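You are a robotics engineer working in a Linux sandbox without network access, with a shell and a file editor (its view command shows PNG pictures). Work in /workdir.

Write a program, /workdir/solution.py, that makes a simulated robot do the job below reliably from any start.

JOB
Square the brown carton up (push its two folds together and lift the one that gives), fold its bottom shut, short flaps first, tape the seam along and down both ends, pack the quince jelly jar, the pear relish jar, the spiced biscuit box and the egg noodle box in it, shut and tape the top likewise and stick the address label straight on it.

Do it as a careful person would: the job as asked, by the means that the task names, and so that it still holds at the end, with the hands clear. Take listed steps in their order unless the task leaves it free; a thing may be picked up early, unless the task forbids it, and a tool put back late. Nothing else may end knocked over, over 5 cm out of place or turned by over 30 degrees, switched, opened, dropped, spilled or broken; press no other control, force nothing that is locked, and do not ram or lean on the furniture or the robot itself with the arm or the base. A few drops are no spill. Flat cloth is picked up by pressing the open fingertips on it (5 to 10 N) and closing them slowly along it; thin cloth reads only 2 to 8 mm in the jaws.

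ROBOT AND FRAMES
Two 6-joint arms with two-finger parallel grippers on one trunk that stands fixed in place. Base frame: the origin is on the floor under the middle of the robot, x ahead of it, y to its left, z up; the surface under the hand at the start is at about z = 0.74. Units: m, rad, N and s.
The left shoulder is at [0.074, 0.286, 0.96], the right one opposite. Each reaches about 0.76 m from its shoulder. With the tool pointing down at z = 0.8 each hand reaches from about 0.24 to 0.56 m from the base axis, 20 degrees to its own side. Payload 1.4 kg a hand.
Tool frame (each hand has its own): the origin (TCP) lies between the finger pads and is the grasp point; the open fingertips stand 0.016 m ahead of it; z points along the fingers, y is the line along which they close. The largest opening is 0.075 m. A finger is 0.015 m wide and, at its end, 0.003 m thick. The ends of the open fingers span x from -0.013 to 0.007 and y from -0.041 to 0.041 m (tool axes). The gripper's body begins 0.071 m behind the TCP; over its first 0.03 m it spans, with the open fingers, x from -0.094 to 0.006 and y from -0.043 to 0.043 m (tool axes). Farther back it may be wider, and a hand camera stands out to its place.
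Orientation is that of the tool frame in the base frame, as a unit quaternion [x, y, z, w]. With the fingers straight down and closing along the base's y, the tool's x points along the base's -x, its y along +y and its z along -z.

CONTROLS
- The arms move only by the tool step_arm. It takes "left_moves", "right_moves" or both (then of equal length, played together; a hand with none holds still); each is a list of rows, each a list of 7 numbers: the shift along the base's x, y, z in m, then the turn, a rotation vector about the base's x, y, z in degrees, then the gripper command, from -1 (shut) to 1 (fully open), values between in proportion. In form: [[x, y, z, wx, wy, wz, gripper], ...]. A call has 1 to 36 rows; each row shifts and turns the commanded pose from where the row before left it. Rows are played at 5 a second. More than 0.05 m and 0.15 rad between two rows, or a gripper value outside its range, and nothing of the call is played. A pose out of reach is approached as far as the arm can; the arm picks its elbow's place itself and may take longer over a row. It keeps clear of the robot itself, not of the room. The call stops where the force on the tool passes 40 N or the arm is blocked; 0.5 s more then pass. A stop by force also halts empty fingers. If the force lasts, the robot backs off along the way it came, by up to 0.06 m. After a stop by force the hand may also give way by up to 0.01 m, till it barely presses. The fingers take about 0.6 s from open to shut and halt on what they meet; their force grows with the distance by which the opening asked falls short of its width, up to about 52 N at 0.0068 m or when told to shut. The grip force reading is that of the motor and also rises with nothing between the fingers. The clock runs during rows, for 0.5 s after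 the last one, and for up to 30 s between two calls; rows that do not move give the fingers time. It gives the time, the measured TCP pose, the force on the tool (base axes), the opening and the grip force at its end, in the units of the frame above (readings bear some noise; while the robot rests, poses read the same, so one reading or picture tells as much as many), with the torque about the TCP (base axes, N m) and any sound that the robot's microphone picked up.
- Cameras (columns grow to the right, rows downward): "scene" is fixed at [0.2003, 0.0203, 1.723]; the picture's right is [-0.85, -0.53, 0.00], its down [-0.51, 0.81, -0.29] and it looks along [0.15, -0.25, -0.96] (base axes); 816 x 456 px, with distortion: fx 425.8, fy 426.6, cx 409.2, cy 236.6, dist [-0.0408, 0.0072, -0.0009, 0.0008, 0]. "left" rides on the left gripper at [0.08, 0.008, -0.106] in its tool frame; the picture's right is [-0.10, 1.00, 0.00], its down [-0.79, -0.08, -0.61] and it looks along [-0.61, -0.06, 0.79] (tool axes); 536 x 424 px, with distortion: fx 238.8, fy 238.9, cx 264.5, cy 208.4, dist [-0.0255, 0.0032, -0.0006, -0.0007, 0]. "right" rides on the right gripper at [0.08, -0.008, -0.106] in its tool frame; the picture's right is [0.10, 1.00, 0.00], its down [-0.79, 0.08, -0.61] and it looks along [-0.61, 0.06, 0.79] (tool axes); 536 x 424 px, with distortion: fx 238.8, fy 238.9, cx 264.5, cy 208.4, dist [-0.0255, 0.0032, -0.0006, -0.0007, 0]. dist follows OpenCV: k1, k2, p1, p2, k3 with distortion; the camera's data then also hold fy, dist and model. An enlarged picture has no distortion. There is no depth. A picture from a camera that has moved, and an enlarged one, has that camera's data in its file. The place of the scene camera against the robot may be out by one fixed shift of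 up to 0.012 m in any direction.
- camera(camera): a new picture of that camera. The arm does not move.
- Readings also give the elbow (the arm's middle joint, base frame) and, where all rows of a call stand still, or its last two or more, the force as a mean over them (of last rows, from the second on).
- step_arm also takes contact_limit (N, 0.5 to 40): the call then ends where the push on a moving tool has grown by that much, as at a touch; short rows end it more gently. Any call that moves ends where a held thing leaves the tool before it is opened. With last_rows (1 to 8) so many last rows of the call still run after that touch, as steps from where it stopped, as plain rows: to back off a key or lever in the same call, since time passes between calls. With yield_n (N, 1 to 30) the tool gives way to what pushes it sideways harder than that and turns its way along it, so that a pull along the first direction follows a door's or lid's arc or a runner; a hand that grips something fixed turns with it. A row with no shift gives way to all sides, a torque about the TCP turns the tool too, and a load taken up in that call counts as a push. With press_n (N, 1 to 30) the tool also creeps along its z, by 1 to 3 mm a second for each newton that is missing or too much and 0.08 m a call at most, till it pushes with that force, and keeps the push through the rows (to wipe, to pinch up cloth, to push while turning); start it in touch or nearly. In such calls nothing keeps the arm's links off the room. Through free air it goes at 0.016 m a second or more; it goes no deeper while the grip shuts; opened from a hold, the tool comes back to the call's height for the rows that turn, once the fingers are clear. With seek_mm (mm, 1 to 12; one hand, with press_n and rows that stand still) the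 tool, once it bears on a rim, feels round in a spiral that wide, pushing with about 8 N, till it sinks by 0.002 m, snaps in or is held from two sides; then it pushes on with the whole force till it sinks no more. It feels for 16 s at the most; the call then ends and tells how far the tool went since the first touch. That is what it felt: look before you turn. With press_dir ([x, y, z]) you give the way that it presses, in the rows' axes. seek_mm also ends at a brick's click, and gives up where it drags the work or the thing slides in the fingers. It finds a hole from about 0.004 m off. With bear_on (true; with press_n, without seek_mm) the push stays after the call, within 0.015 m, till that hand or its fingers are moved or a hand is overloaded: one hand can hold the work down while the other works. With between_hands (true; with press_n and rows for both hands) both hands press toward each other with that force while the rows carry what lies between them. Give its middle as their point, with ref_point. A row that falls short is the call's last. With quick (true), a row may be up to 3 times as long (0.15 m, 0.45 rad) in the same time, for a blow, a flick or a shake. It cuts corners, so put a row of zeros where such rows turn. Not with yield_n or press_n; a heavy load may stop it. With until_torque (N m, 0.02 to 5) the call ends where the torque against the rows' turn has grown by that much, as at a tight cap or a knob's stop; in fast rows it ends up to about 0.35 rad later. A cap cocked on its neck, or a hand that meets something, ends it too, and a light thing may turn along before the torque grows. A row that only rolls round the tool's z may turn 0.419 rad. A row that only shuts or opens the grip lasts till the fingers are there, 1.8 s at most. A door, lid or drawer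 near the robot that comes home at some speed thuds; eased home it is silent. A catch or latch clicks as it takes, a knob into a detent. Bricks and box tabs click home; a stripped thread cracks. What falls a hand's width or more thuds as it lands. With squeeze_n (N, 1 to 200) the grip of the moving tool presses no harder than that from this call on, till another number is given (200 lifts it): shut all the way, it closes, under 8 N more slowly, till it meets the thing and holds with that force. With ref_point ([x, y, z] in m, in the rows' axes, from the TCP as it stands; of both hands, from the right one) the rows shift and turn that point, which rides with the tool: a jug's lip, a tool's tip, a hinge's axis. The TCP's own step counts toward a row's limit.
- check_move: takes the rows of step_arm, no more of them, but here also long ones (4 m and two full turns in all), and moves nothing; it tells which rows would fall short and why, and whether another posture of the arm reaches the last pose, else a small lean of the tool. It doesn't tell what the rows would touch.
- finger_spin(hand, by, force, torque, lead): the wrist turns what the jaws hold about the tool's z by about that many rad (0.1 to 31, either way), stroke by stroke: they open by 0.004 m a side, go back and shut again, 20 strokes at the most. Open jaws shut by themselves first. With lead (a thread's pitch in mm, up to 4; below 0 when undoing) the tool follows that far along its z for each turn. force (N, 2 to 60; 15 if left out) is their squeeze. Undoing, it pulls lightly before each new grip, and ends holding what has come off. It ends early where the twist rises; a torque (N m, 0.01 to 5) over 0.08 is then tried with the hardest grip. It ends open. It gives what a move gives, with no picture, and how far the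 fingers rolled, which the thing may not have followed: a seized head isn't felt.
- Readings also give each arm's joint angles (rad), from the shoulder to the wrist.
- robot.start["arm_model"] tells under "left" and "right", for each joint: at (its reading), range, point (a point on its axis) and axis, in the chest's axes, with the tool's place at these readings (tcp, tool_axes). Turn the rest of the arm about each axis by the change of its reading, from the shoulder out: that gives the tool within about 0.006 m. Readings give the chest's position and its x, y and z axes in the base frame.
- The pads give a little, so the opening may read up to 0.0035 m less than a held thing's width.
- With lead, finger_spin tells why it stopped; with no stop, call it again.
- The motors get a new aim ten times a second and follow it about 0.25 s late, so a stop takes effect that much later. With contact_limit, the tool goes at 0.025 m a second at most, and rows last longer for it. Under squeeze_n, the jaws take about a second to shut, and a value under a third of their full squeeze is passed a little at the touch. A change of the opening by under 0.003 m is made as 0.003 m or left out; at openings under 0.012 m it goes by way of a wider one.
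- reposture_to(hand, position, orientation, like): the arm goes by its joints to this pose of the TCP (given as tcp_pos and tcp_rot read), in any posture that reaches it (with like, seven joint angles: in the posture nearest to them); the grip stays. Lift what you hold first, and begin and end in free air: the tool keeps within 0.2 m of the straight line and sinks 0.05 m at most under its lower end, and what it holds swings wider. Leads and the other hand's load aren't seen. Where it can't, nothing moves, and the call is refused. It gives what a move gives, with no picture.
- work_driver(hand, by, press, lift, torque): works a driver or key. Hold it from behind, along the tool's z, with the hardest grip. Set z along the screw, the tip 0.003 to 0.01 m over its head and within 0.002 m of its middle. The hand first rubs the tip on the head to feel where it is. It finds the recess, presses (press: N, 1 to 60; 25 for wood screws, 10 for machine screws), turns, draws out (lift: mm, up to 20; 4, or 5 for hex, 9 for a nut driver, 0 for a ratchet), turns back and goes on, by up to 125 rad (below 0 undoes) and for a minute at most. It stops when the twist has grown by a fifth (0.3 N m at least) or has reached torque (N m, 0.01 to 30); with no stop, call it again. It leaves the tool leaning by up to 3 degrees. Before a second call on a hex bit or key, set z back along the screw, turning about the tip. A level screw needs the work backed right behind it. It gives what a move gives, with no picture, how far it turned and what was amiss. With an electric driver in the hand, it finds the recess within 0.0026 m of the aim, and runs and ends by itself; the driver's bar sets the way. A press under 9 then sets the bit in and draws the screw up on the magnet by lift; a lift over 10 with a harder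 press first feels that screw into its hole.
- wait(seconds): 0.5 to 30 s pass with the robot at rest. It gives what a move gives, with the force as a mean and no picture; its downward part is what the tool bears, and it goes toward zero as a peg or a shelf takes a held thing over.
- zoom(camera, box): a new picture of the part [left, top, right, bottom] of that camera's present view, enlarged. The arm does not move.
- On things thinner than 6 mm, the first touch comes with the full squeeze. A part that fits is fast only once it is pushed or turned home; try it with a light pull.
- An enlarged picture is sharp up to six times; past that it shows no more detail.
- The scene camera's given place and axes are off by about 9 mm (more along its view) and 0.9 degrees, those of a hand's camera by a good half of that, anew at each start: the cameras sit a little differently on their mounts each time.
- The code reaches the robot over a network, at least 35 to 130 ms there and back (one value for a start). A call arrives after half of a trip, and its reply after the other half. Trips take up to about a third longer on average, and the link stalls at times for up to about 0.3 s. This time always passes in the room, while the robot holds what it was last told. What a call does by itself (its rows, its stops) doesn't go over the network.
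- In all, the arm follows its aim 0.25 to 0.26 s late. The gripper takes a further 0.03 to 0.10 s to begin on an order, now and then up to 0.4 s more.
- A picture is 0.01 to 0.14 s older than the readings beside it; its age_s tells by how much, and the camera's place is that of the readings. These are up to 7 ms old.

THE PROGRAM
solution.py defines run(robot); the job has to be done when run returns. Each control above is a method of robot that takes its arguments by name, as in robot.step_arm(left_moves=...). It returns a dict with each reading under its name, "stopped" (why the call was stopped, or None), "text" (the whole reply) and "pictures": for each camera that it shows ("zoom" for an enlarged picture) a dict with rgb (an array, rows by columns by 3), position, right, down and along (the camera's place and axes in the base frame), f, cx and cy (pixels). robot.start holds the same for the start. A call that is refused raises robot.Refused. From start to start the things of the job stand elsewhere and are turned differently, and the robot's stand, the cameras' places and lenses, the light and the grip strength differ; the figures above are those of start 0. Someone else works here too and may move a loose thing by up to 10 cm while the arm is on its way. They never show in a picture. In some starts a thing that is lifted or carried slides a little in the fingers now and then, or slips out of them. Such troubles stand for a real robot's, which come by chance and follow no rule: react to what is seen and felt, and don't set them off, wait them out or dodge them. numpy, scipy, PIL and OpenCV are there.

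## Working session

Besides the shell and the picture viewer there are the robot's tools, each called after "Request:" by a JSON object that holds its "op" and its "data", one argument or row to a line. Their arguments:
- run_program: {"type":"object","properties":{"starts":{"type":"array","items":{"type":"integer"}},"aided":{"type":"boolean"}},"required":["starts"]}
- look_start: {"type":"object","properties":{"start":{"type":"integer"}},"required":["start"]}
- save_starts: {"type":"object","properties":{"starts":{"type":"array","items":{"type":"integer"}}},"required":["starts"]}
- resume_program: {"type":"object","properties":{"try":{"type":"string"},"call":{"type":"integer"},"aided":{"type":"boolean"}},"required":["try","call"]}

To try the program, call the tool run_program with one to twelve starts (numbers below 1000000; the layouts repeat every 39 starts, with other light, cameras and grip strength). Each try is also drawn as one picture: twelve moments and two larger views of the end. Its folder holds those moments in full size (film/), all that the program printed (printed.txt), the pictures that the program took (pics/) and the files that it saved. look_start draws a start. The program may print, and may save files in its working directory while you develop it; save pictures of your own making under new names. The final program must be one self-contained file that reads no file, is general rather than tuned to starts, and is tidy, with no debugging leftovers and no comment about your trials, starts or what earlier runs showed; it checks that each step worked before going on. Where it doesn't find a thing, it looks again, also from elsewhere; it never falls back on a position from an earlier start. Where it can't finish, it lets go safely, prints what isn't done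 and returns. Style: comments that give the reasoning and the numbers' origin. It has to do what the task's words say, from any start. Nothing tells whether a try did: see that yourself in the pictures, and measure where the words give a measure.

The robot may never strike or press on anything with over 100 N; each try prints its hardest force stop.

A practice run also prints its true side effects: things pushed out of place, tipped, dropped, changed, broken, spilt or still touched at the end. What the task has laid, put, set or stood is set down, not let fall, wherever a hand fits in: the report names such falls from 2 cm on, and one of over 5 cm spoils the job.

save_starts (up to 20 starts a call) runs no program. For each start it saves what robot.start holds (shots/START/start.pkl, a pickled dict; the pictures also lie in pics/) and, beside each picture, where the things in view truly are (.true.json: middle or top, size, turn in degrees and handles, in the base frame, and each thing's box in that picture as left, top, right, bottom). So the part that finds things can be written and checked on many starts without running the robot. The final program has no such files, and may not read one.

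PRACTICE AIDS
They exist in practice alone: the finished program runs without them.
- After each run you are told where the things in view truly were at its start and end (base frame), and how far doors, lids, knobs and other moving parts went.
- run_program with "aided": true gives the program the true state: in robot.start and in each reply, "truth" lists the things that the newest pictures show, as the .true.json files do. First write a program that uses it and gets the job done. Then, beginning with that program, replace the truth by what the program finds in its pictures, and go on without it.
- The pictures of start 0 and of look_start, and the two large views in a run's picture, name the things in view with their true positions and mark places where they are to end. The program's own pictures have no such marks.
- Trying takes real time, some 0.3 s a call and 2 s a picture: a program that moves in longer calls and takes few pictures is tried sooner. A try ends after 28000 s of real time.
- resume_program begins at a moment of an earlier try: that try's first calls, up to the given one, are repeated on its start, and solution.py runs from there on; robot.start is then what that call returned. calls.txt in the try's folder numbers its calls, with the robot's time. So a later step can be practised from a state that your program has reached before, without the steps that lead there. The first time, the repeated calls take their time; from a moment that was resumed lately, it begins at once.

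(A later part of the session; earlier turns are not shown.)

```bash
cd /workdir && cat exp/gun0.py exp/tape0.py exp/turn0.py; cat tools/lg.sh; cat tools/dry.py
```

```text
ROLLER=vec(0.143,-0.052,0)
GUNW=5.7
def gwork(d,th):
    u=-d*cos(th)-Z*sin(th); v=-d*sin(th)+Z*cos(th)
    return np.column_stack([u,v,cross(u,v)])
def ggrasp(al,sg,u0=-0.06,w0=0): return Pose((u0,-0.0175,w0),axes(vec(sin(al),0,-cos(al)),x=sg*vec(cos(al),0,sin(al))))
def gunpose():
    g=PX.T['blue tape gun']; return Pose(g['centre'],rot(Z,g['yaw']))
def shut(rig,arm,to,rows):
    rig.play({arm:[arm.goal]*rows},grips={arm:to})
def tgun(arm,tag=''):
    g=PX.now.get('blue tape gun')
    if g: print(tag,'gun centre in tool',arm.pose.inv()@np.array(g['centre']),g['yaw'],g['tilt'])
def gun_grab(rig,G,gr,boxes):
    R=rig.right; T=G@gr
    travel(rig,R,T+0.06*Z,boxes,grip=0.05); rig.settle(R); rig.move(R,T,step=0.015); rig.settle(R); shut(rig,R,0.02,6); shut(rig,R,0,2)
    R.carried=[(gr.inv()@vec(0.005,0,0),-5.4*Z)]
def gun_fetch(rig,boxes):
    R=rig.right; rig.play({R:[R.goal]},squeeze_n=200); rig.look(); G=gunpose(); gr=ggrasp(0,-1,-0.085,-0.002)
    gun_grab(rig,G,gr,boxes); rig.move(R,G@gr+0.03*Z,step=0.01)
    G2=G.turned(rot(Z,35-heading(G.R[:,0])),G@vec(0.03,0.01,0))-0.04*X+0.015*Y; T=G2@gr
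    rig.move(R,T+0.03*Z); rig.move(R,T,step=0.008); R.carried=[]; shut(rig,R,0,2); shut(rig,R,0.05,6); rig.move(R,T+0.06*Z); rig.look()
    print('gun at',tg('blue tape gun'),G2.p); G2=G2 if DRY else gunpose(); gr=ggrasp(0,1,-0.06,-0.002)
    gun_grab(rig,G2,gr,boxes); rig.move(R,G2@gr+0.07*Z,step=0.015); rig.settle(R); rig.look(); tgun(R,'lift'); print(gr.inv().p)
    R.held=placed(gr.inv(),np.vstack([string_of((-0.14,-0.0175,0),(-0.03,-0.0175,0),0.024,5),[[0.03,0.01,0,0.06]],string_of((0.09,-0.03,0),(0.135,-0.04,0),0.034,2)]))
    return gr
class Roller:
    def __init__(s,rig,S,gr,p,th):
        s.rig,s.S,s.gr,s.at,s.p,s.th=rig,S,gr,gr.inv()@ROLLER,np.array(p,float),th; s.F=np.zeros(3)
    def P(s,p,th): return Pose(s.S@p,gwork(-s.S.R[:,0],th))@Pose(-ROLLER)@s.gr
    def go(s,*way,step=0.008,tag='',**kw):
        R=s.rig.right; path=[]; fs=[]
        for p,th,F in way:
            p=np.array(p,float); F=np.array(F,float); n=int(max(norm(p-s.p)/step,abs(th-s.th)/5,1))+1
            for k in range(1,n+1):
                path.append(R.solve(s.P(s.p+(p-s.p)*k/n,s.th+(th-s.th)*k/n))); fs.append((s.at,s.S.R@(s.F+(F-s.F)*k/n)))
            s.p,s.th,s.F=p,th,F
        s.rig.play({R:path},{R:fs},**kw); L=s.rig.left
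        print(f'{tag} [{PX.n}] th={th} want={p} roller={(s.S.inv()@(R.pose@s.at))} F={(R.felt(s.at)@s.S.R).round(1)} FL={(L.felt()@s.S.R).round(1)}')
KNOWN=set()
def news(rig):
    for n,x in PX.now.items():
        if n not in KNOWN and KNOWN or 'tape' in n and 'gun' not in n: print('  NEW',x)
    KNOWN.update(PX.T)
def shot(rig,p,half,tag,arm=None):
    zoom_at(rig,p,half,arm,tag=tag); tr(tag); news(rig)
def heard(rig,w): return w in (rig.reply.get('heard') or '')
def plan_touch(rig,arm,stations,boxes,width=0,follow=(0,),mate=None):
    """stations: (point, push direction, turn so far, boxes of the work)"""
    H=hand_balls(width); body=H[H[:,2]<-0.012]; az0=heading(stations[0][0]-vec(0.06,-0.3*arm.side,0)); best=(0.05,None)
    def pose(R0,k,p,d,a): Rm=rot(Z,k*a)@R0; return at_point(p,Rm,foremost(Rm,d,width))
    for az in range(-180,180,30):
      for t in (5,15,30,45,60):
        for ro in range(-90,91,45):
          R0=lean(az0+az,t,ro)
          for k in follow:
            s=2
            for p,d,a,work in stations[::-1]:
                T=pose(R0,k,p,d,a); q=inverse(arm.side,T); s=min(s,arm.room(q)/0.15)
                if s>best[0]: s=min(s,min(b.gaps(placed(T,body)).min() for b in work)/0.006)
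                if s>best[0]: s=min(s,clearance(arm,q,boxes,mate,width)/0.015)
                if s<=best[0]: break
            else: best=s,(R0,k),(az0+az,t,ro,k)
    if best[1] is None: raise Trouble('no touch')
    print('touch',arm.name,'%.2f'%best[0],best[2]); return lambda p,d,a=0: pose(*best[1],p,d,a)
def spin_stroke(rig,S,boxes,centre,by):
    sg=np.sign(by)
    L,R=rig.arms; k=round(wrap(heading(S.R[:,0])-20*0)/90); A=S.R@rot(Z,-90*k); hx,hy=(HL+TH,HW+TH) if k%2==0 else (HW+TH,HL+TH)
    def frame(s): return Pose(S.p+s*(vec(*centre,S.p[2])-S.p),rot(Z,by*s)@A)
    def station(arm,s,off=0):
        F=frame(s); return F@vec(-sg*arm.side*(hx+off),-arm.side*(hy-0.02),-0.028),sg*arm.side*F.R[:,0],by*s
    car=lambda s: carton_boxes(Pose(frame(s).p,frame(s).R@rot(Z,90*k))); P={}
    for arm in (R,L): P[arm]=plan_touch(rig,arm,[(*station(arm,s),car(s)) for s in (0,0.33,0.67,1)]+[(*station(arm,0,0.015),car(0))],boxes+[TABLE_TOP,CHEST],follow=(0,0.5,1))
    if rig.robot is None: return
    for arm in (R,L): travel(rig,arm,P[arm](*station(arm,0,0.015)),boxes+car(0),grip=0)
    rig.settle(L,R); rig.play({a:a.line(P[a](*station(a,0)),rows=4) for a in rig.arms})
    for part in np.linspace(0,1,19)[1:].reshape(2,-1):
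        rig.play({a:[a.solve(P[a](*station(a,s))) for s in part] for a in rig.arms}); st(rig,'spin',L,R)
    rig.play({a:a.line(P[a](*station(a,1,0.015)),P[a](*station(a,1,0.02))+0.06*Z,step=0.015) for a in rig.arms})
    return Pose(frame(1).p,rot(Z,by)@S.R)
def gun_down(rig,G,gr,boxes):
    R=rig.right; T=G@gr; travel(rig,R,T+0.06*Z,boxes); rig.settle(R); rig.move(R,T,step=0.01); R.carried=[]; R.held=np.zeros((0,4)); shut(rig,R,0,2); shut(rig,R,0.05,6); rig.move(R,T+0.06*Z); rig.look(); print('gun at',tg('blue tape gun'),G.p)
HL,HW,HH,TH=0.095,0.0675,0.0505,0.0035
def turn_over(rig,B,boxes,ext,P,hang,end,sense=-1,F=5):
    """B: box frame (x=e, y forward, z up) at its centre; ext=((ymin,ymax),(zmin,zmax)); P=(y,z) of the pivot; end: level frame under the centre afterwards."""
    L,R=rig.arms
    cs=np.array([[0,y,z] for y in ext[0] for z in ext[1]]); E=vec(0,ext[0][sense<0],ext[1][0]); piv=vec(0,*P)
    last=Pose(end.p,end.R@rot(X,90*sense)); last.p[2]=TABLE-(cs@last.R.T)[:,2].min()
    def rolled(th): return last.turned(rot(end.R[:,0],sense*(th-90)),last@E)
    def raised(s):
        Rm=B.toward(end,s).R@rot(X,sense*hang*s); p=(1-s)*(B@piv)+s*(rolled(hang)@piv); f=at_point(p,Rm,piv); f.p[2]=TABLE-(cs@Rm.T)[:,2].min()+0.012*min(1,4*s); return f
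    up=[raised(s) for s in np.linspace(0,1,13)]; down=[rolled(t) for t in np.linspace(hang,90,8)]
    stages=[(f,f.R) for f in up]+[(f,down[0].R) for f in down]
    grips={}
    for arm in rig.arms:
        s=arm.side; cands=[]
        for beta in (35,45,55):
          for p0 in range(-10,81,15):
            for ro in (0,90,-90):
                n=vec(0,sin(p0),-cos(p0)); Rm=axes(-s*X*cos(beta)+n*sin(beta),y=cross(X,n)*s)@rot(Z,ro); c=foremost(Rm,-s*X)
                def pose(f,Rf,o=0,Rm=Rm,c=c,s=s): return at_point(f@(piv+s*(HL+TH+o)*X),Rf@Rm,c)
                cands.append(((beta,p0,ro,pose,c),[pose(*x) for x in stages[::6]+stages[-1:]]+[pose(*stages[k],0.025) for k in (0,-1)]))
        k,_=best_of(rig,arm,cands,boxes+[TABLE_TOP,CHEST],0,mate=False,say=3,want=0.02); grips[arm]=k[3:]
    car=Box(Pose(B@vec(0,np.mean(ext[0]),np.mean(ext[1])),B.R),(2*HL+2*TH,np.ptp(ext[0]),np.ptp(ext[1])))
    for arm in rig.arms: travel(rig,arm,grips[arm][0](*stages[0],0.025),boxes+[car],grip=0)
    rig.settle(L,R)
    def both(st,o,f,rows=1,press=0):
        rig.play({arm:arm.line(*[grips[arm][0](*x,o) for x in st],step=1,rows=rows) for arm in rig.arms},
                 {arm:[(grips[arm][1],-arm.side*f*x[0].R[:,0]-press*Z) for x in st for _ in range(rows)] if len(st)>1 else (grips[arm][1],-arm.side*f*st[0][0].R[:,0]-press*Z) for arm in rig.arms})
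    cl,cr=grips[L][1],grips[R][1]
    def say(tag): print(tag,f'[{PX.n}] span={norm(L.pose@cl-R.pose@cr):.4f} L',np.round(1000*(L.pose.p-L.target.p),1),L.felt(cl).round(1),'R',np.round(1000*(R.pose.p-R.target.p),1),R.felt(cr).round(1)); rig.look(); tr('    ')
    both(stages[:1],0,0,5); say('touch'); both(stages[:1],0,F,3); say('squeeze')
    
    for k in (1,3,5,7,10):
        both(stages[k:k+2+(k>6)],0,F,2); say(f'up {k}')
        if not DRY and norm(L.pose@cl-R.pose@cr)<0.188: both(stages[k+1:k+2],0.03,0,4); return None
    pass; zoom_at(rig,up[-1].p,0.2,tag='hang'); both(stages[13:14],0,F,3,1); both(stages[14:],0,F,2,1.5); say('down')
    both(stages[-1:],0,0,3); both(stages[-1:],0.025,0,3); say('free')
    return last
#!/bin/bash
# lg.sh run start [from-pattern] : compact log
f=/workdir/runs/$1_start$2/log.txt
awk -v p="${3:-.}" '$0 ~ p {on=1} on' $f | grep -v '^  File\|^    [a-z~^]\|^  *[~^]\|^Trace\|^$' | sed -E 's/ [a-z]*t[f]=-?[0-3]( |$)/ /g; s/ [a-z]*t[f]=-?[0-3]( |$)/ /g; s/ [bflr]bf=-?[01]( |$)/ /g; s/ [bflr]bf=-?[01]( |$)/ /g; s/ [br]w=[0-9]+//g; s/folds=\[0, 0, 0, 0\] //; s/  +/ /g; s/\[ /[/g' | cut -c1-${W:-200}
"""dry.py [-v] [layouts...] : run solution.py on a kinematic mock with perception bypassed"""
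import sys,pickle,runpy,os,io,contextlib,traceback,collections
exec(open('/workdir/tools/lay.py').read().split("if __name__")[0])
class Mock:
    class Refused(Exception): pass
    def __init__(s,n):
        s.start=pickle.load(open(f'/workdir/shots/{n}/start.pkl','rb')); s.t=0
        s.pose={h:Pose(s.start[h+'_tcp_pos'],Rotation.from_quat(s.start[h+'_tcp_rot']).as_matrix()) for h in('left','right')}; s.g={'left':1,'right':1}
    def rep(s,**k):
        r=dict(s.start); r.update(stopped=None,text='',time_s=round(s.t,1),heard=None)
        for h,sd in(('left',-1),('right',1)):
            arm=getattr(s.shop,h); q=arm.goal-arm.sag(arm.goal)
            r[h+'_joint angles']=np.insert(q,2,0).tolist(); r[h+'_tcp_pos']=s.pose[h].p.tolist(); r[h+'_tcp_rot']=Rotation.from_matrix(s.pose[h].R).as_quat().tolist(); r[h+'_gripper_width']=max((s.g[h]+1)*0.0375,getattr(arm,'mock_w',0.003))
        r.update(k); return r
    def step_arm(s,**kw):
        for h in('left','right'):
            for r in kw.get(h+'_moves',[]):
                assert norm(r[:3])<=0.05 and norm(np.radians(r[3:6]))<=0.15 and abs(r[6])<=1
                s.pose[h]=Pose(s.pose[h].p+r[:3],turn(np.radians(r[3:6]))@s.pose[h].R); s.g[h]=r[6]
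        s.t+=0.5+0.2*max(len(kw.get(h+'_moves',[])) for h in('left','right')); return s.rep()
    def wait(s,seconds): s.t+=seconds; return s.rep()
    def camera(s,camera): return s.rep(pictures={camera:s.start['pictures'][camera]})
    def zoom(s,camera,box): return s.rep(pictures={'zoom':s.start['pictures'][camera]})
BOARDS={5:(0.5,0.14,-90),11:(0.365,-0.005,101),25:(0.47,0.16,-90),36:(0.43,0.08,-90)}
def fake_survey(G,n,mk):
    def survey(s):
        mk.shop=s; o=layout(n); lv=G['level']; rng=np.random.default_rng(n)
        B=lv(*BOARDS[n],TABLE) if n in BOARDS else lv(*o['B'].p[:2],heading(o['B'].R[:,0]),TABLE)
        s.board.pose=B; T=o['T']; yaw=heading(B.R[:,0])
        for th,nm,d in zip(s.goods,('spiced biscuit box','egg noodle box','pear relish jar','quince jelly jar'),((-0.052,-0.044),(0.057,-0.045),(0.047,-0.13),(-0.048,-0.13))):
            p=T[nm]['centre'] if nm in T else B@vec(*d,0); th.pose=lv(*p[:2],yaw,BOARD)
        s.feeder.pose=lv(*(B@vec(0,0.075,0))[:2],yaw+90,BOARD)
        g=(o['G'].p[0],o['G'].p[1],heading(o['G'].R[:,0])) if 'G' in o else (B.p[0]+rng.uniform(-0.02,0.02),B.p[1]-rng.uniform(0.575,0.63),rng.uniform(-8,10))
        s.gun.pose=lv(*g,BOARD); s.gun_board.pose=lv(g[0],g[1],g[2]+90,TABLE)
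        e=B.p[0]-rng.uniform(0.18,0.21); s.edge=lv(e,0,0,TABLE); s.card.pose=lv(e+0.39,B.p[1]-0.3,0,TABLE)
        K=o['K']; s.carton=G['Carton'](lv(*(K@vec(0.0675,0,0))[:2],heading(K.R[:,0]))@G['Pose'](-0.0505*Y,rot(X,90)),88).resting()
        s.rig.play({a:G['joint_line'](a.side,a.goal,G['PARKED']) for a in s.rig.arms})
    return survey
def one(n,verbose):
    g=runpy.run_path('/workdir/solution.py'); G=g['run'].__globals__; G['DRY']=True; mk=Mock(n); S=G['Shop']
    S.survey=fake_survey(G,n,mk); G['Arm'].strain=lambda s: np.zeros(6); S.find_skew=lambda s: None
    if os.path.exists('/workdir/tools/drypatch.py'): exec(open('/workdir/tools/drypatch.py').read(),G)
    buf=io.StringIO(); err=None
    try:
        with contextlib.redirect_stdout(sys.stdout if verbose else buf): g['run'](mk)
    except Exception as e: err=(traceback.format_exc()[-500:] if type(e).__name__!='Trouble' else f'{e} '+' '.join(f'{f.name}:{f.lineno}' for f in traceback.extract_tb(e.__traceback__)[3:]))
    return n,err,mk.t,G['SCORES']
if __name__=='__main__':
    os.makedirs('/tmp/dry',exist_ok=True); os.chdir('/tmp/dry'); v='-v' in sys.argv; ns=[int(a) for a in sys.argv[1:] if a!='-v'] or range(39)
    import multiprocessing as mp
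    res=[one(n,v) for n in ns] if len(ns)==1 else mp.get_context('fork').Pool(2).starmap(one,[(n,v) for n in ns],1)
    low=collections.defaultdict(list)
    errs=collections.defaultdict(list)
    for n,err,t,sc in res:
        if err: errs[err if 'File' in err else __import__('re').sub(r'\[.*?\]','[]',err)].append(n)
    for e,l in errs.items(): print('FAIL',l,e.replace('_choose','').replace('the ',''))
    for n,err,t,sc in res:
        for w,s in sc: low[w].append((round(s,2),n))
    print('ok',sum(not r[1] for r in res),'of',len(res),'time',round(np.mean([r[2] for r in res])))
    for w,l in low.items():
      if min(l)[0]<float(os.environ.get('LOW',0.9)): print(w,'median',np.median([s for s,_ in l]).round(2),'worst',' '.join(f'{s}({n})' for s,n in sorted(l)[:5]))
```

Request:
{"op": "run_program", "data": {
  "starts": [0,16,31],
  "aided": true
}}

```text
start 0: the program ran to its end; ended at 408 s after 244 calls; force stops 0; side effects: parcel back bottom is still touched; parcel front bottom is still touched; picture: runs/044_start0/film.png
truly, at the start (base frame, m): brown carton middle [0.398, -0.234, 0.742], turned -84.0 degrees; quince jelly jar middle [0.303, 0.07, 0.782], turned -88.0 degrees; brown carton inside top [0.354, -0.238, 0.811], turned -84.0 degrees; pear relish jar middle [0.306, -0.026, 0.782], turned -88.0 degrees; spiced biscuit box middle [0.388, 0.077, 0.776], turned -88.0 degrees; egg noodle box middle [0.391, -0.033, 0.781], turned -88.0 degrees; address label middle [0.509, 0.029, 0.823], turned -88.0 degrees; brown carton left bottom flap middle [0.315, -0.215, 0.748], turned to 0.0 degrees (shut 90.0, open 0.0); brown carton front bottom flap middle [0.314, -0.243, 0.742], turned to 0.0 degrees (shut 90.0, open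 0.0); brown carton left wall middle [0.395, -0.206, 0.748], turned to 2.0 degrees (shut 90.0, open 0.0); parts board middle [0.434, 0.026, 0.744], turned -88.0 degrees; brown carton back bottom flap middle [0.328, -0.377, 0.75], turned to 0.0 degrees (shut 90.0, open 0.0); brown carton back wall middle [0.413, -0.368, 0.75], turned to 178.0 degrees (shut 90.0, open 0.0); brown carton left top flap middle [0.476, -0.198, 0.748], turned to 0.0 degrees (shut 90.0, open 0.0); brown carton front top flap middle [0.483, -0.225, 0.742], turned to 0.0 degrees (shut 90.0, open 0.0); label feeder middle [0.535, 0.029, 0.785], turned -88.0 degrees
truly, at the end (base frame, m): brown carton middle [0.362, -0.229, 0.859], turned -87.0 degrees; quince jelly jar middle [0.303, 0.072, 0.782], turned -88.0 degrees; brown carton inside top [0.431, -0.226, 0.904], turned -87.0 degrees; pear relish jar middle [0.306, -0.024, 0.782], turned -88.0 degrees; spiced biscuit box middle [0.388, 0.079, 0.776], turned -88.0 degrees; egg noodle box middle [0.391, -0.031, 0.781], turned -88.0 degrees; address label middle [0.509, 0.03, 0.823], turned -88.0 degrees; brown carton left bottom flap middle [0.429, -0.161, 0.906], turned to 89.9 degrees (shut 90.0, open 0.0); brown carton back bottom flap middle [0.466, -0.219, 0.91], turned to 89.3 degrees (shut 90.0, open 0.0); brown carton front bottom flap middle [0.396, -0.227, 0.909], turned to 90.2 degrees (shut 90.0, open 0.0); brown carton left wall middle [0.426, -0.127, 0.859], turned to 92.0 degrees (shut 90.0, open 0.0); brown carton back wall middle [0.5, -0.218, 0.859], turned to 88.0 degrees (shut 90.0, open 0.0); brown carton right bottom flap middle [0.433, -0.286, 0.906], turned to 89.9 degrees (shut 90.0, open 0.0); brown carton left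 top flap middle [0.426, -0.127, 0.778], turned to 0.0 degrees (shut 90.0, open 0.0); brown carton right wall middle [0.436, -0.32, 0.859], turned to 92.0 degrees (shut 90.0, open 0.0); brown carton front top flap middle [0.362, -0.229, 0.774], turned to 0.8 degrees (shut 90.0, open 0.0)
truly, parts that move: brown carton left bottom flap turns from 90 (shut) to 0 (open) degrees: 0 at the start, 0 to 93.5 on the way, 89.9 at the end; brown carton front bottom flap turns from 90 (shut) to 0 (open) degrees: 0 at the start, 0 to 90.3 on the way, 90.2 at the end; brown carton left wall turns from 90 (shut) to 0 (open) degrees: 2 at the start, 2 to 135 on the way, 92 at the end; brown carton back bottom flap turns from 90 (shut) to 0 (open) degrees: 0 at the start, -3.2 to 89.3 on the way, 89.3 at the end; brown carton back wall turns from 90 (shut) to 0 (open) degrees: 178 at the start, 45 to 178 on the way, 88 at the end; brown carton left top flap turns from 90 (shut) to 0 (open) degrees: 0 at the start, 0 to 0 on the way, 0 at the end; brown carton front top flap turns from 90 (shut) to 0 (open) degrees: 0 at the start, -1.1 to 1.5 on the way, 0.8 at the end; brown carton back top flap turns from 90 (shut) to 0 (open) degrees: 0 at the start, 0 to 2.1 on the way, 0.6 at the end
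done to longs call 244 t=408

start 16: the program ran to its end; ended at 408 s after 244 calls; force stops 0; side effects: parcel back bottom is still touched; parcel front bottom is still touched; picture: runs/044_start16/film.png
truly, at the start (base frame, m): brown carton middle [0.532, -0.255, 0.742], turned -81.0 degrees; quince jelly jar middle [0.396, 0.017, 0.782], turned -90.0 degrees; brown carton inside top [0.488, -0.262, 0.811], turned -81.0 degrees; pear relish jar middle [0.396, -0.079, 0.782], turned -90.0 degrees; spiced biscuit box middle [0.481, 0.021, 0.776], turned -90.0 degrees; egg noodle box middle [0.481, -0.089, 0.781], turned -90.0 degrees; address label middle [0.601, -0.031, 0.823], turned -90.0 degrees; brown carton left bottom flap middle [0.448, -0.24, 0.748], turned to 0.0 degrees (shut 90.0, open 0.0); brown carton front bottom flap middle [0.448, -0.268, 0.742], turned to 0.0 degrees (shut 90.0, open 0.0); brown carton back bottom flap middle [0.468, -0.401, 0.75], turned to 0.0 degrees (shut 90.0, open 0.0); brown carton left wall middle [0.528, -0.228, 0.748], turned to 2.0 degrees (shut 90.0, open 0.0); brown carton back wall middle [0.552, -0.389, 0.75], turned to 178.0 degrees (shut 90.0, open 0.0); brown carton left top flap middle [0.608, -0.216, 0.748], turned to 0.0 degrees (shut 90.0, open 0.0); brown carton front top flap middle [0.616, -0.242, 0.742], turned to 0.0 degrees (shut 90.0, open 0.0); brown carton back top flap middle [0.636, -0.376, 0.75], turned to 0.0 degrees (shut 90.0, open 0.0); parts board middle [0.526, -0.031, 0.744], turned -90.0 degrees
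truly, at the end (base frame, m): brown carton middle [0.359, -0.28, 0.859], turned -90.0 degrees; quince jelly jar middle [0.396, 0.019, 0.782], turned -90.0 degrees; brown carton inside top [0.428, -0.281, 0.904], turned -90.0 degrees; pear relish jar middle [0.396, -0.077, 0.782], turned -90.0 degrees; spiced biscuit box middle [0.481, 0.023, 0.776], turned -90.0 degrees; egg noodle box middle [0.481, -0.087, 0.781], turned -90.0 degrees; address label middle [0.601, -0.029, 0.823], turned -90.0 degrees; brown carton left bottom flap middle [0.429, -0.218, 0.906], turned to 89.7 degrees (shut 90.0, open 0.0); brown carton back bottom flap middle [0.463, -0.28, 0.91], turned to 89.3 degrees (shut 90.0, open 0.0); brown carton front bottom flap middle [0.393, -0.281, 0.91], turned to 90.0 degrees (shut 90.0, open 0.0); brown carton left wall middle [0.429, -0.184, 0.859], turned to 90.1 degrees (shut 90.0, open 0.0); brown carton back wall middle [0.498, -0.28, 0.859], turned to 89.9 degrees (shut 90.0, open 0.0); brown carton right bottom flap middle [0.428, -0.343, 0.906], turned to 89.7 degrees (shut 90.0, open 0.0); brown carton left top flap middle [0.429, -0.183, 0.778], turned to -0.9 degrees (shut 90.0, open 0.0); brown carton right wall middle [0.428, -0.377, 0.859], turned to 90.1 degrees (shut 90.0, open 0.0); brown carton front top flap middle [0.36, -0.28, 0.774], turned to 1.8 degrees (shut 90.0, open 0.0)
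truly, parts that move: brown carton left bottom flap turns from 90 (shut) to 0 (open) degrees: 0 at the start, 0 to 90 on the way, 89.7 at the end; brown carton front bottom flap turns from 90 (shut) to 0 (open) degrees: 0 at the start, -2.2 to 90.3 on the way, 90 at the end; brown carton back bottom flap turns from 90 (shut) to 0 (open) degrees: 0 at the start, -4.9 to 89.6 on the way, 89.3 at the end; brown carton left wall turns from 90 (shut) to 0 (open) degrees: 2 at the start, 2 to 135 on the way, 90.1 at the end; brown carton back wall turns from 90 (shut) to 0 (open) degrees: 178 at the start, 45 to 178 on the way, 89.9 at the end; brown carton left top flap turns from 90 (shut) to 0 (open) degrees: 0 at the start, -0.9 to 1.2 on the way, -0.9 at the end; brown carton front top flap turns from 90 (shut) to 0 (open) degrees: 0 at the start, -0.5 to 1.8 on the way, 1.8 at the end; brown carton back top flap turns from 90 (shut) to 0 (open) degrees: 0 at the start, -0.6 to 1.4 on the way, -0.6 at the end
done to longs call 244 t=407

start 31: the program ran to its end; ended at 364 s after 222 calls; force stops 0; side effects: parcel back bottom is still touched; parcel front bottom is still touched; picture: runs/044_start31/film.png
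truly, at the start (base frame, m): brown carton middle [0.457, -0.05, 0.742], turned -122.0 degrees; quince jelly jar middle [0.36, 0.264, 0.782], turned -96.0 degrees; brown carton inside top [0.419, -0.026, 0.811], turned -122.0 degrees; pear relish jar middle [0.35, 0.169, 0.782], turned -96.0 degrees; spiced biscuit box middle [0.445, 0.259, 0.776], turned -96.0 degrees; egg noodle box middle [0.434, 0.15, 0.781], turned -96.0 degrees; address label middle [0.559, 0.196, 0.823], turned -96.0 degrees; brown carton back bottom flap middle [0.313, -0.119, 0.75], turned to 0.0 degrees (shut 90.0, open 0.0); brown carton front bottom flap middle [0.385, -0.005, 0.742], turned to 0.0 degrees (shut 90.0, open 0.0); brown carton left bottom flap middle [0.403, 0.016, 0.748], turned to 0.0 degrees (shut 90.0, open 0.0); parts board middle [0.485, 0.203, 0.744], turned -96.0 degrees; brown carton back wall middle [0.385, -0.164, 0.75], turned to 178.0 degrees (shut 90.0, open 0.0); brown carton left wall middle [0.471, -0.027, 0.748], turned to 2.0 degrees (shut 90.0, open 0.0); label feeder middle [0.585, 0.193, 0.785], turned -96.0 degrees; brown carton back top flap middle [0.457, -0.21, 0.75], turned to 0.0 degrees (shut 90.0, open 0.0); brown carton front top flap middle [0.529, -0.096, 0.742], turned to 0.0 degrees (shut 90.0, open 0.0)
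truly, at the end (base frame, m): brown carton middle [0.36, -0.129, 0.859], turned -87.0 degrees; quince jelly jar middle [0.36, 0.265, 0.782], turned -96.0 degrees; brown carton inside top [0.429, -0.125, 0.904], turned -87.0 degrees; pear relish jar middle [0.35, 0.17, 0.782], turned -96.0 degrees; spiced biscuit box middle [0.445, 0.261, 0.776], turned -96.0 degrees; egg noodle box middle [0.434, 0.151, 0.781], turned -96.0 degrees; address label middle [0.559, 0.197, 0.823], turned -96.0 degrees; brown carton left bottom flap middle [0.425, -0.065, 0.906], turned to 89.7 degrees (shut 90.0, open 0.0); brown carton back bottom flap middle [0.464, -0.127, 0.91], turned to 89.0 degrees (shut 90.0, open 0.0); brown carton front bottom flap middle [0.394, -0.127, 0.91], turned to 90.0 degrees (shut 90.0, open 0.0); brown carton left wall middle [0.425, -0.03, 0.859], turned to 88.4 degrees (shut 90.0, open 0.0); brown carton back wall middle [0.499, -0.125, 0.859], turned to 91.6 degrees (shut 90.0, open 0.0); brown carton right bottom flap middle [0.433, -0.189, 0.906], turned to 89.7 degrees (shut 90.0, open 0.0); brown carton right wall middle [0.434, -0.224, 0.859], turned to 88.4 degrees (shut 90.0, open 0.0); brown carton front top flap middle [0.361, -0.129, 0.774], turned to 1.7 degrees (shut 90.0, open 0.0); brown carton right top flap middle [0.434, -0.224, 0.778], turned to -0.0 degrees (shut 90.0, open 0.0)
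truly, parts that move: brown carton back bottom flap turns from 90 (shut) to 0 (open) degrees: 0 at the start, -1.1 to 89.2 on the way, 89 at the end; brown carton front bottom flap turns from 90 (shut) to 0 (open) degrees: 0 at the start, -3.1 to 90.3 on the way, 90 at the end; brown carton left bottom flap turns from 90 (shut) to 0 (open) degrees: 0 at the start, 0 to 91.3 on the way, 89.7 at the end; brown carton back wall turns from 90 (shut) to 0 (open) degrees: 178 at the start, 45 to 178 on the way, 91.6 at the end; brown carton left wall turns from 90 (shut) to 0 (open) degrees: 2 at the start, 2 to 135 on the way, 88.4 at the end; brown carton back top flap turns from 90 (shut) to 0 (open) degrees: 0 at the start, 0 to 1.9 on the way, 0 at the end; brown carton front top flap turns from 90 (shut) to 0 (open) degrees: 0 at the start, -0.5 to 1.7 on the way, 1.7 at the end; brown carton left top flap turns from 90 (shut) to 0 (open) degrees: 0 at the start, -0.1 to 0 on the way, -0.1 at the end
done to longs call 222 t=364
```

```bash
cd /workdir && W=220 tools/lg.sh 044 0 "ck open" | head -70; ls runs/044_start0/*.pkl runs/044_start16/*.pkl runs/044_start31/*.pkl
```

```text
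[103 195s] == ck open
[103 195s] choose r 1.08 #9/18 az=0 tilt=47 x=[0. -1. 0.] 0.0s <take_flap:1574>
[106 203s] SEE q=0.63 n=2 d=[0. -0.] p=[0.4 -0.221 0.798] yaw=-89.6 skew=36.5 folds=[0, 0, 0, -1] | C=[0.46, -0.175, 0.742] yaw=-90 tilt=0 lw=52 <carton_moved:1382>
[111 214s] NOTE pinch l: F=[0. 0.1 -0.4] err=[-1. -0. 1.] w=0.0000 r: F=[-1.7 0.3 1.5] err=[1. -1. -3.] w=0.0028 C=[0.503, -0.174, 0.816] yaw=-90 tilt=40 bbf=-3 lw=52
[114 221s] NOTE stood l: F=[0. 0.1 -0.4] err=[-1. -0. 1.] w=0.0000 r: F=[0.5 -0.2 -3.6] err=[3. -0. 7.] w=0.0028 C=[0.379, -0.19, 0.859] yaw=-90 tilt=89 bbf=11 lw=52 rbf=-4
[118 224s] SEE q=0.54 n=2 d=[-7. 1.] p=[0.413 -0.236 0.91 ] yaw=-90.6 skew=38.1 folds=[0, 0, 0, 1] | C=[0.367, -0.19, 0.859] yaw=-90 tilt=90 lw=52 <stand_up:1630>
[118 224s] == ck stand
[118 224s] choose r 1.00 #13/30 az=-39 tilt=10 x=[-0.8 0.6 -0.2] 0.1s <take_flap:1574>
[121 231s] SEE q=0.57 n=2 d=[-0. 0.] p=[0.413 -0.236 0.91 ] yaw=-90.1 skew=38.1 folds=[0, 0, 0, 1] | C=[0.367, -0.19, 0.859] yaw=-90 tilt=90 lw=52 <carton_moved:1382>
[128 240s] NOTE pinch l: F=[0. 0.1 -0.2] err=[-1. -1. 0.] w=0.0000 r: F=[0.2 -0. 0.9] err=[-3. -1. -2.] w=0.0028 C=[0.366, -0.192, 0.859] yaw=-91 tilt=90 lw=52
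[131 241s] SEE q=0.55 n=2 d=[-2. -2.] p=[0.418 -0.239 0.91 ] yaw=-90.1 skew=37.8 folds=[0, 0, 0, 1] | C=[0.372, -0.194, 0.859] yaw=-90 tilt=90 lw=52 <square_up:1649>
[131 241s] choose l 1.08 #35/42 az=-90 tilt=55 x=[0. 0.6 -0.8] 0.0s <take_flap:1574>
[135 249s] SEE q=0.56 n=3 d=[-0. 1.] p=[0.418 -0.239 0.91 ] yaw=-90.1 skew=37.8 folds=[0, 0, 1, 1] | C=[0.372, -0.194, 0.859] yaw=-90 tilt=90 lw=52 <carton_moved:1382>
[142 258s] NOTE pinch l: F=[0. -0.2 -0.1] err=[0. 1. -2.] w=0.0028 r: F=[0.5 -0. -0.5] err=[-2. -0. -1.] w=0.0028 C=[0.371, -0.194, 0.86] yaw=-89 tilt=90 lw=51
[146 264s] NOTE over l: F=[0.1 -0.8 -0.4] err=[2. -0. -1.] w=0.0036 r: F=[-0.3 -0.7 -0.8] err=[4. 1. -1.] w=0.0038 C=[0.38, -0.284, 0.859] yaw=-86 tilt=89 fbf=2 lw=135
[154 280s] SEE q=0.52 n=3 d=[2. 1.] p=[0.42 -0.238 0.91 ] yaw=-90.7 skew=-1.4 folds=[0, 0, 1, 1] | C=[0.359, -0.234, 0.859] yaw=-90 tilt=90 lw=91 <square_up:1669>
[158 292s] == ck square
[160 296s] NOTE prefold l: F=[0.1 -0.1 0.3] err=[-0. -0. -0.] w=0.0400 r: F=[0.2 0.2 -3.8] err=[-0. -0. 1.] w=0.0028 C=[0.359, -0.231, 0.859] yaw=-90 tilt=90 lw=91 rbf=55
[165 301s] SEE q=0.56 n=2 d=[-2. 3.] p=[0.418 -0.235 0.91 ] yaw=-89.6 skew=0.2 folds=[0, 22, 1, 1] | C=[0.358, -0.232, 0.859] yaw=-89 tilt=90 lw=90 rbf=25 <start_fold:1689>
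[165 301s] choose r 0.41 #12/30 az=0 tilt=10 x=[-1. -0. -0.2] 0.0s s3:touch8 0.005, s3:touch10 0.012, s3:touch9 0.013 <take_flap:1574>
[168 306s] SEE q=0.57 n=2 d=[0. -1.] p=[0.418 -0.236 0.91 ] yaw=-89.2 skew=0.2 folds=[0, 22, 1, 1] | C=[0.358, -0.232, 0.859] yaw=-89 tilt=90 lw=90 rbf=25 <carton_moved:1382>
[174 314s] NOTE pinch l: F=[0.1 -0.2 0.8] err=[-1. -0. -1.] w=0.0400 r: F=[-0. -0.2 -0.1] err=[-0. 1. 1.] w=0.0028 C=[0.358, -0.234, 0.859] yaw=-89 tilt=90 lw=90 rbf=25
[176 318s] NOTE prefold l: F=[0.1 -0.2 0.6] err=[-1. -0. -1.] w=0.0400 r: F=[0.5 1.7 -4.9] err=[1. -2. 1.] w=0.0028 C=[0.358, -0.238, 0.859] yaw=-89 tilt=90 lbf=56 lw=90 rbf=25
[181 323s] SEE q=0.60 n=2 d=[2. -4.] p=[0.42 -0.239 0.91 ] yaw=-88.1 skew=1.1 folds=[25, 22, 1, 1] | C=[0.36, -0.237, 0.859] yaw=-88 tilt=90 lbf=26 lw=89 rbf=25 <start_fold:1689>
[181 323s] == ck pre
[181 323s] choose r 1.02 #0/1 az=2 tilt=24 x=[-0.9 -0. -0.4] 0.0s <press_shorts:1722>
[181 323s] choose l 0.79 #66/144 az=-88 tilt=70 x=[-0. 0.3 -0.9] 0.2s s1:mate 0.010, s2:mate 0.010, s2:touch0 0.015 <press_shorts:1725>
[186 336s] SEE q=0.52 n=3 d=[-0. 0.] p=[0.42 -0.239 0.91 ] yaw=-88.1 skew=1.1 folds=[26, 23, 1, 1] | C=[0.36, -0.237, 0.859] yaw=-88 tilt=90 lbf=26 lw=89 rbf=25 <carton_moved:1382>
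[188 340s] NOTE shorts l: F=[0.2 -1.1 -3.1] err=[1. 1. 5.] w=0.0000 r: F=[1. 2.3 -5.3] err=[2. -11. 6.] w=0.0744 C=[0.362, -0.243, 0.859] yaw=-87 tilt=90 lbf=88 lw=92 rbf=86
[196 346s] SEE q=0.63 n=3 d=[-1. 8.] p=[0.418 -0.231 0.91 ] yaw=-87.5 skew=-2.4 folds=[92, 93, 1, 1] | C=[0.361, -0.234, 0.859] yaw=-87 tilt=90 lbf=93 lw=92 rbf=98 <press_shorts:1744>
[196 346s] == ck shorts
[196 346s] choose l 1.01 #9/20 az=-88 tilt=80 x=[-0. 0.2 -1. ] 0.0s <take_flap:1574>
[200 350s] SEE q=0.63 n=3 d=[1. 0.] p=[0.419 -0.231 0.91 ] yaw=-87.9 skew=-2.4 folds=[92, 93, 2, 1] | C=[0.361, -0.233, 0.859] yaw=-87 tilt=90 lbf=93 lw=92 rbf=98 <carton_moved:1382>
[207 360s] NOTE pinch l: F=[-0.4 -0.1 -0.2] err=[2. 1. -2.] w=0.0028 r: F=[-0.5 -0.1 -3.3] err=[1. -1. -1.] w=0.0748 C=[0.36, -0.233, 0.859] yaw=-87 tilt=90 lbf=93 lw=92 rbf=98
[209 365s] NOTE folded l: F=[0.4 -1.3 -3. ] err=[-1. 2. 2.] w=0.0028 r: F=[-0.7 -0.4 -3.1] err=[2. 0. -1.] w=0.0748 C=[0.362, -0.23, 0.859] yaw=-88 tilt=90 fbf=73 lbf=92 lw=92 rbf=98
[218 373s] SEE q=0.57 n=3 d=[4. 2.] p=[0.423 -0.229 0.91 ] yaw=-88.0 skew=-2.4 folds=[92, 93, 88, 1] | C=[0.363, -0.229, 0.859] yaw=-88 tilt=90 fbf=90 lbf=90 lw=92 rbf=90 <press_longs:1768>
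[218 373s] choose l 1.04 #8/20 az=-88 tilt=80 x=[0. 0.2 -1. ] 0.0s <take_flap:1574>
[222 378s] SEE q=0.53 n=3 d=[0. 0.] p=[0.424 -0.228 0.91 ] yaw=-88.2 skew=-2.4 folds=[92, 93, 88, 1] | C=[0.363, -0.229, 0.859] yaw=-88 tilt=90 fbf=90 lbf=90 lw=92 rbf=90 <carton_moved:1382>
[228 388s] NOTE pinch l: F=[-0.1 0.2 0.6] err=[1. -0. -1.] w=0.0028 r: F=[1.6 -0.9 -10.7] err=[-3. 5. 1.] w=0.0000 C=[0.364, -0.229, 0.859] yaw=-88 tilt=90 bbf=2 fbf=90 lbf=90 lw=92 rbf=90
[230 393s] NOTE folded l: F=[-0.7 0.7 -2.7] err=[1. 1. 1.] w=0.0028 r: F=[1.6 -1. -10.7] err=[-3. 5. 1.] w=0.0000 C=[0.363, -0.229, 0.859] yaw=-87 tilt=90 bbf=75 fbf=90 lbf=90 lw=92 rbf=90
[236 398s] SEE q=0.49 n=3 d=[1. 1.] p=[0.424 -0.227 0.91 ] yaw=-87.4 skew=-2.4 folds=[92, 93, 88, 36] | C=[0.364, -0.229, 0.859] yaw=-87 tilt=90 bbf=37 fbf=90 lbf=90 lw=92 rbf=90 <press_longs:1771>
[236 398s] choose l 1.29 #1/4 az=-87 tilt=55 x=[-0. 0.6 -0.8] 0.0s <hold_longs:1784>
[240 407s] NOTE held l: F=[-1.1 1.3 -7.2] err=[6. -3. 3.] w=0.0240 r: F=[1.4 -1. -10.3] err=[-3. 4. 0.] w=0.0000 C=[0.363, -0.229, 0.859] yaw=-87 tilt=90 bbf=89 fbf=90 lbf=90 lw=92 rbf=90
[244 408s] SEE q=0.62 n=3 d=[-3. 1.] p=[0.422 -0.226 0.91 ] yaw=-87.5 skew=-2.4 folds=[92, 93, 86, 92] | C=[0.362, -0.229, 0.859] yaw=-87 tilt=90 bbf=89 fbf=90 lbf=90 lw=92 rbf=90 <press_longs:1774>
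[244 408s] == ck longs
runs/044_start0/ck_0036_63.6_survey.pkl
runs/044_start0/ck_0056_104.0_slide.pkl
runs/044_start0/ck_0103_195.0_open.pkl
runs/044_start0/ck_0118_224.2_stand.pkl
runs/044_start0/ck_0158_291.9_square.pkl
runs/044_start0/ck_0181_322.9_pre.pkl
runs/044_start0/ck_0196_345.7_shorts.pkl
runs/044_start0/ck_0244_408.2_longs.pkl
runs/044_start16/ck_0036_62.8_survey.pkl
runs/044_start16/ck_0056_102.0_slide.pkl
runs/044_start16/ck_0102_193.0_open.pkl
runs/044_start16/ck_0119_221.4_stand.pkl
runs/044_start16/ck_0162_292.3_square.pkl
runs/044_start16/ck_0184_323.2_pre.pkl
runs/044_start16/ck_0199_346.2_shorts.pkl
runs/044_start16/ck_0244_407.4_longs.pkl
runs/044_start31/ck_0036_63.6_survey.pkl
runs/044_start31/ck_0056_105.1_slide.pkl
runs/044_start31/ck_0082_163.0_open.pkl
runs/044_start31/ck_0097_189.4_stand.pkl
runs/044_start31/ck_0138_254.8_square.pkl
runs/044_start31/ck_0161_284.0_pre.pkl
runs/044_start31/ck_0175_304.4_shorts.pkl
runs/044_start31/ck_0222_363.9_longs.pkl
```

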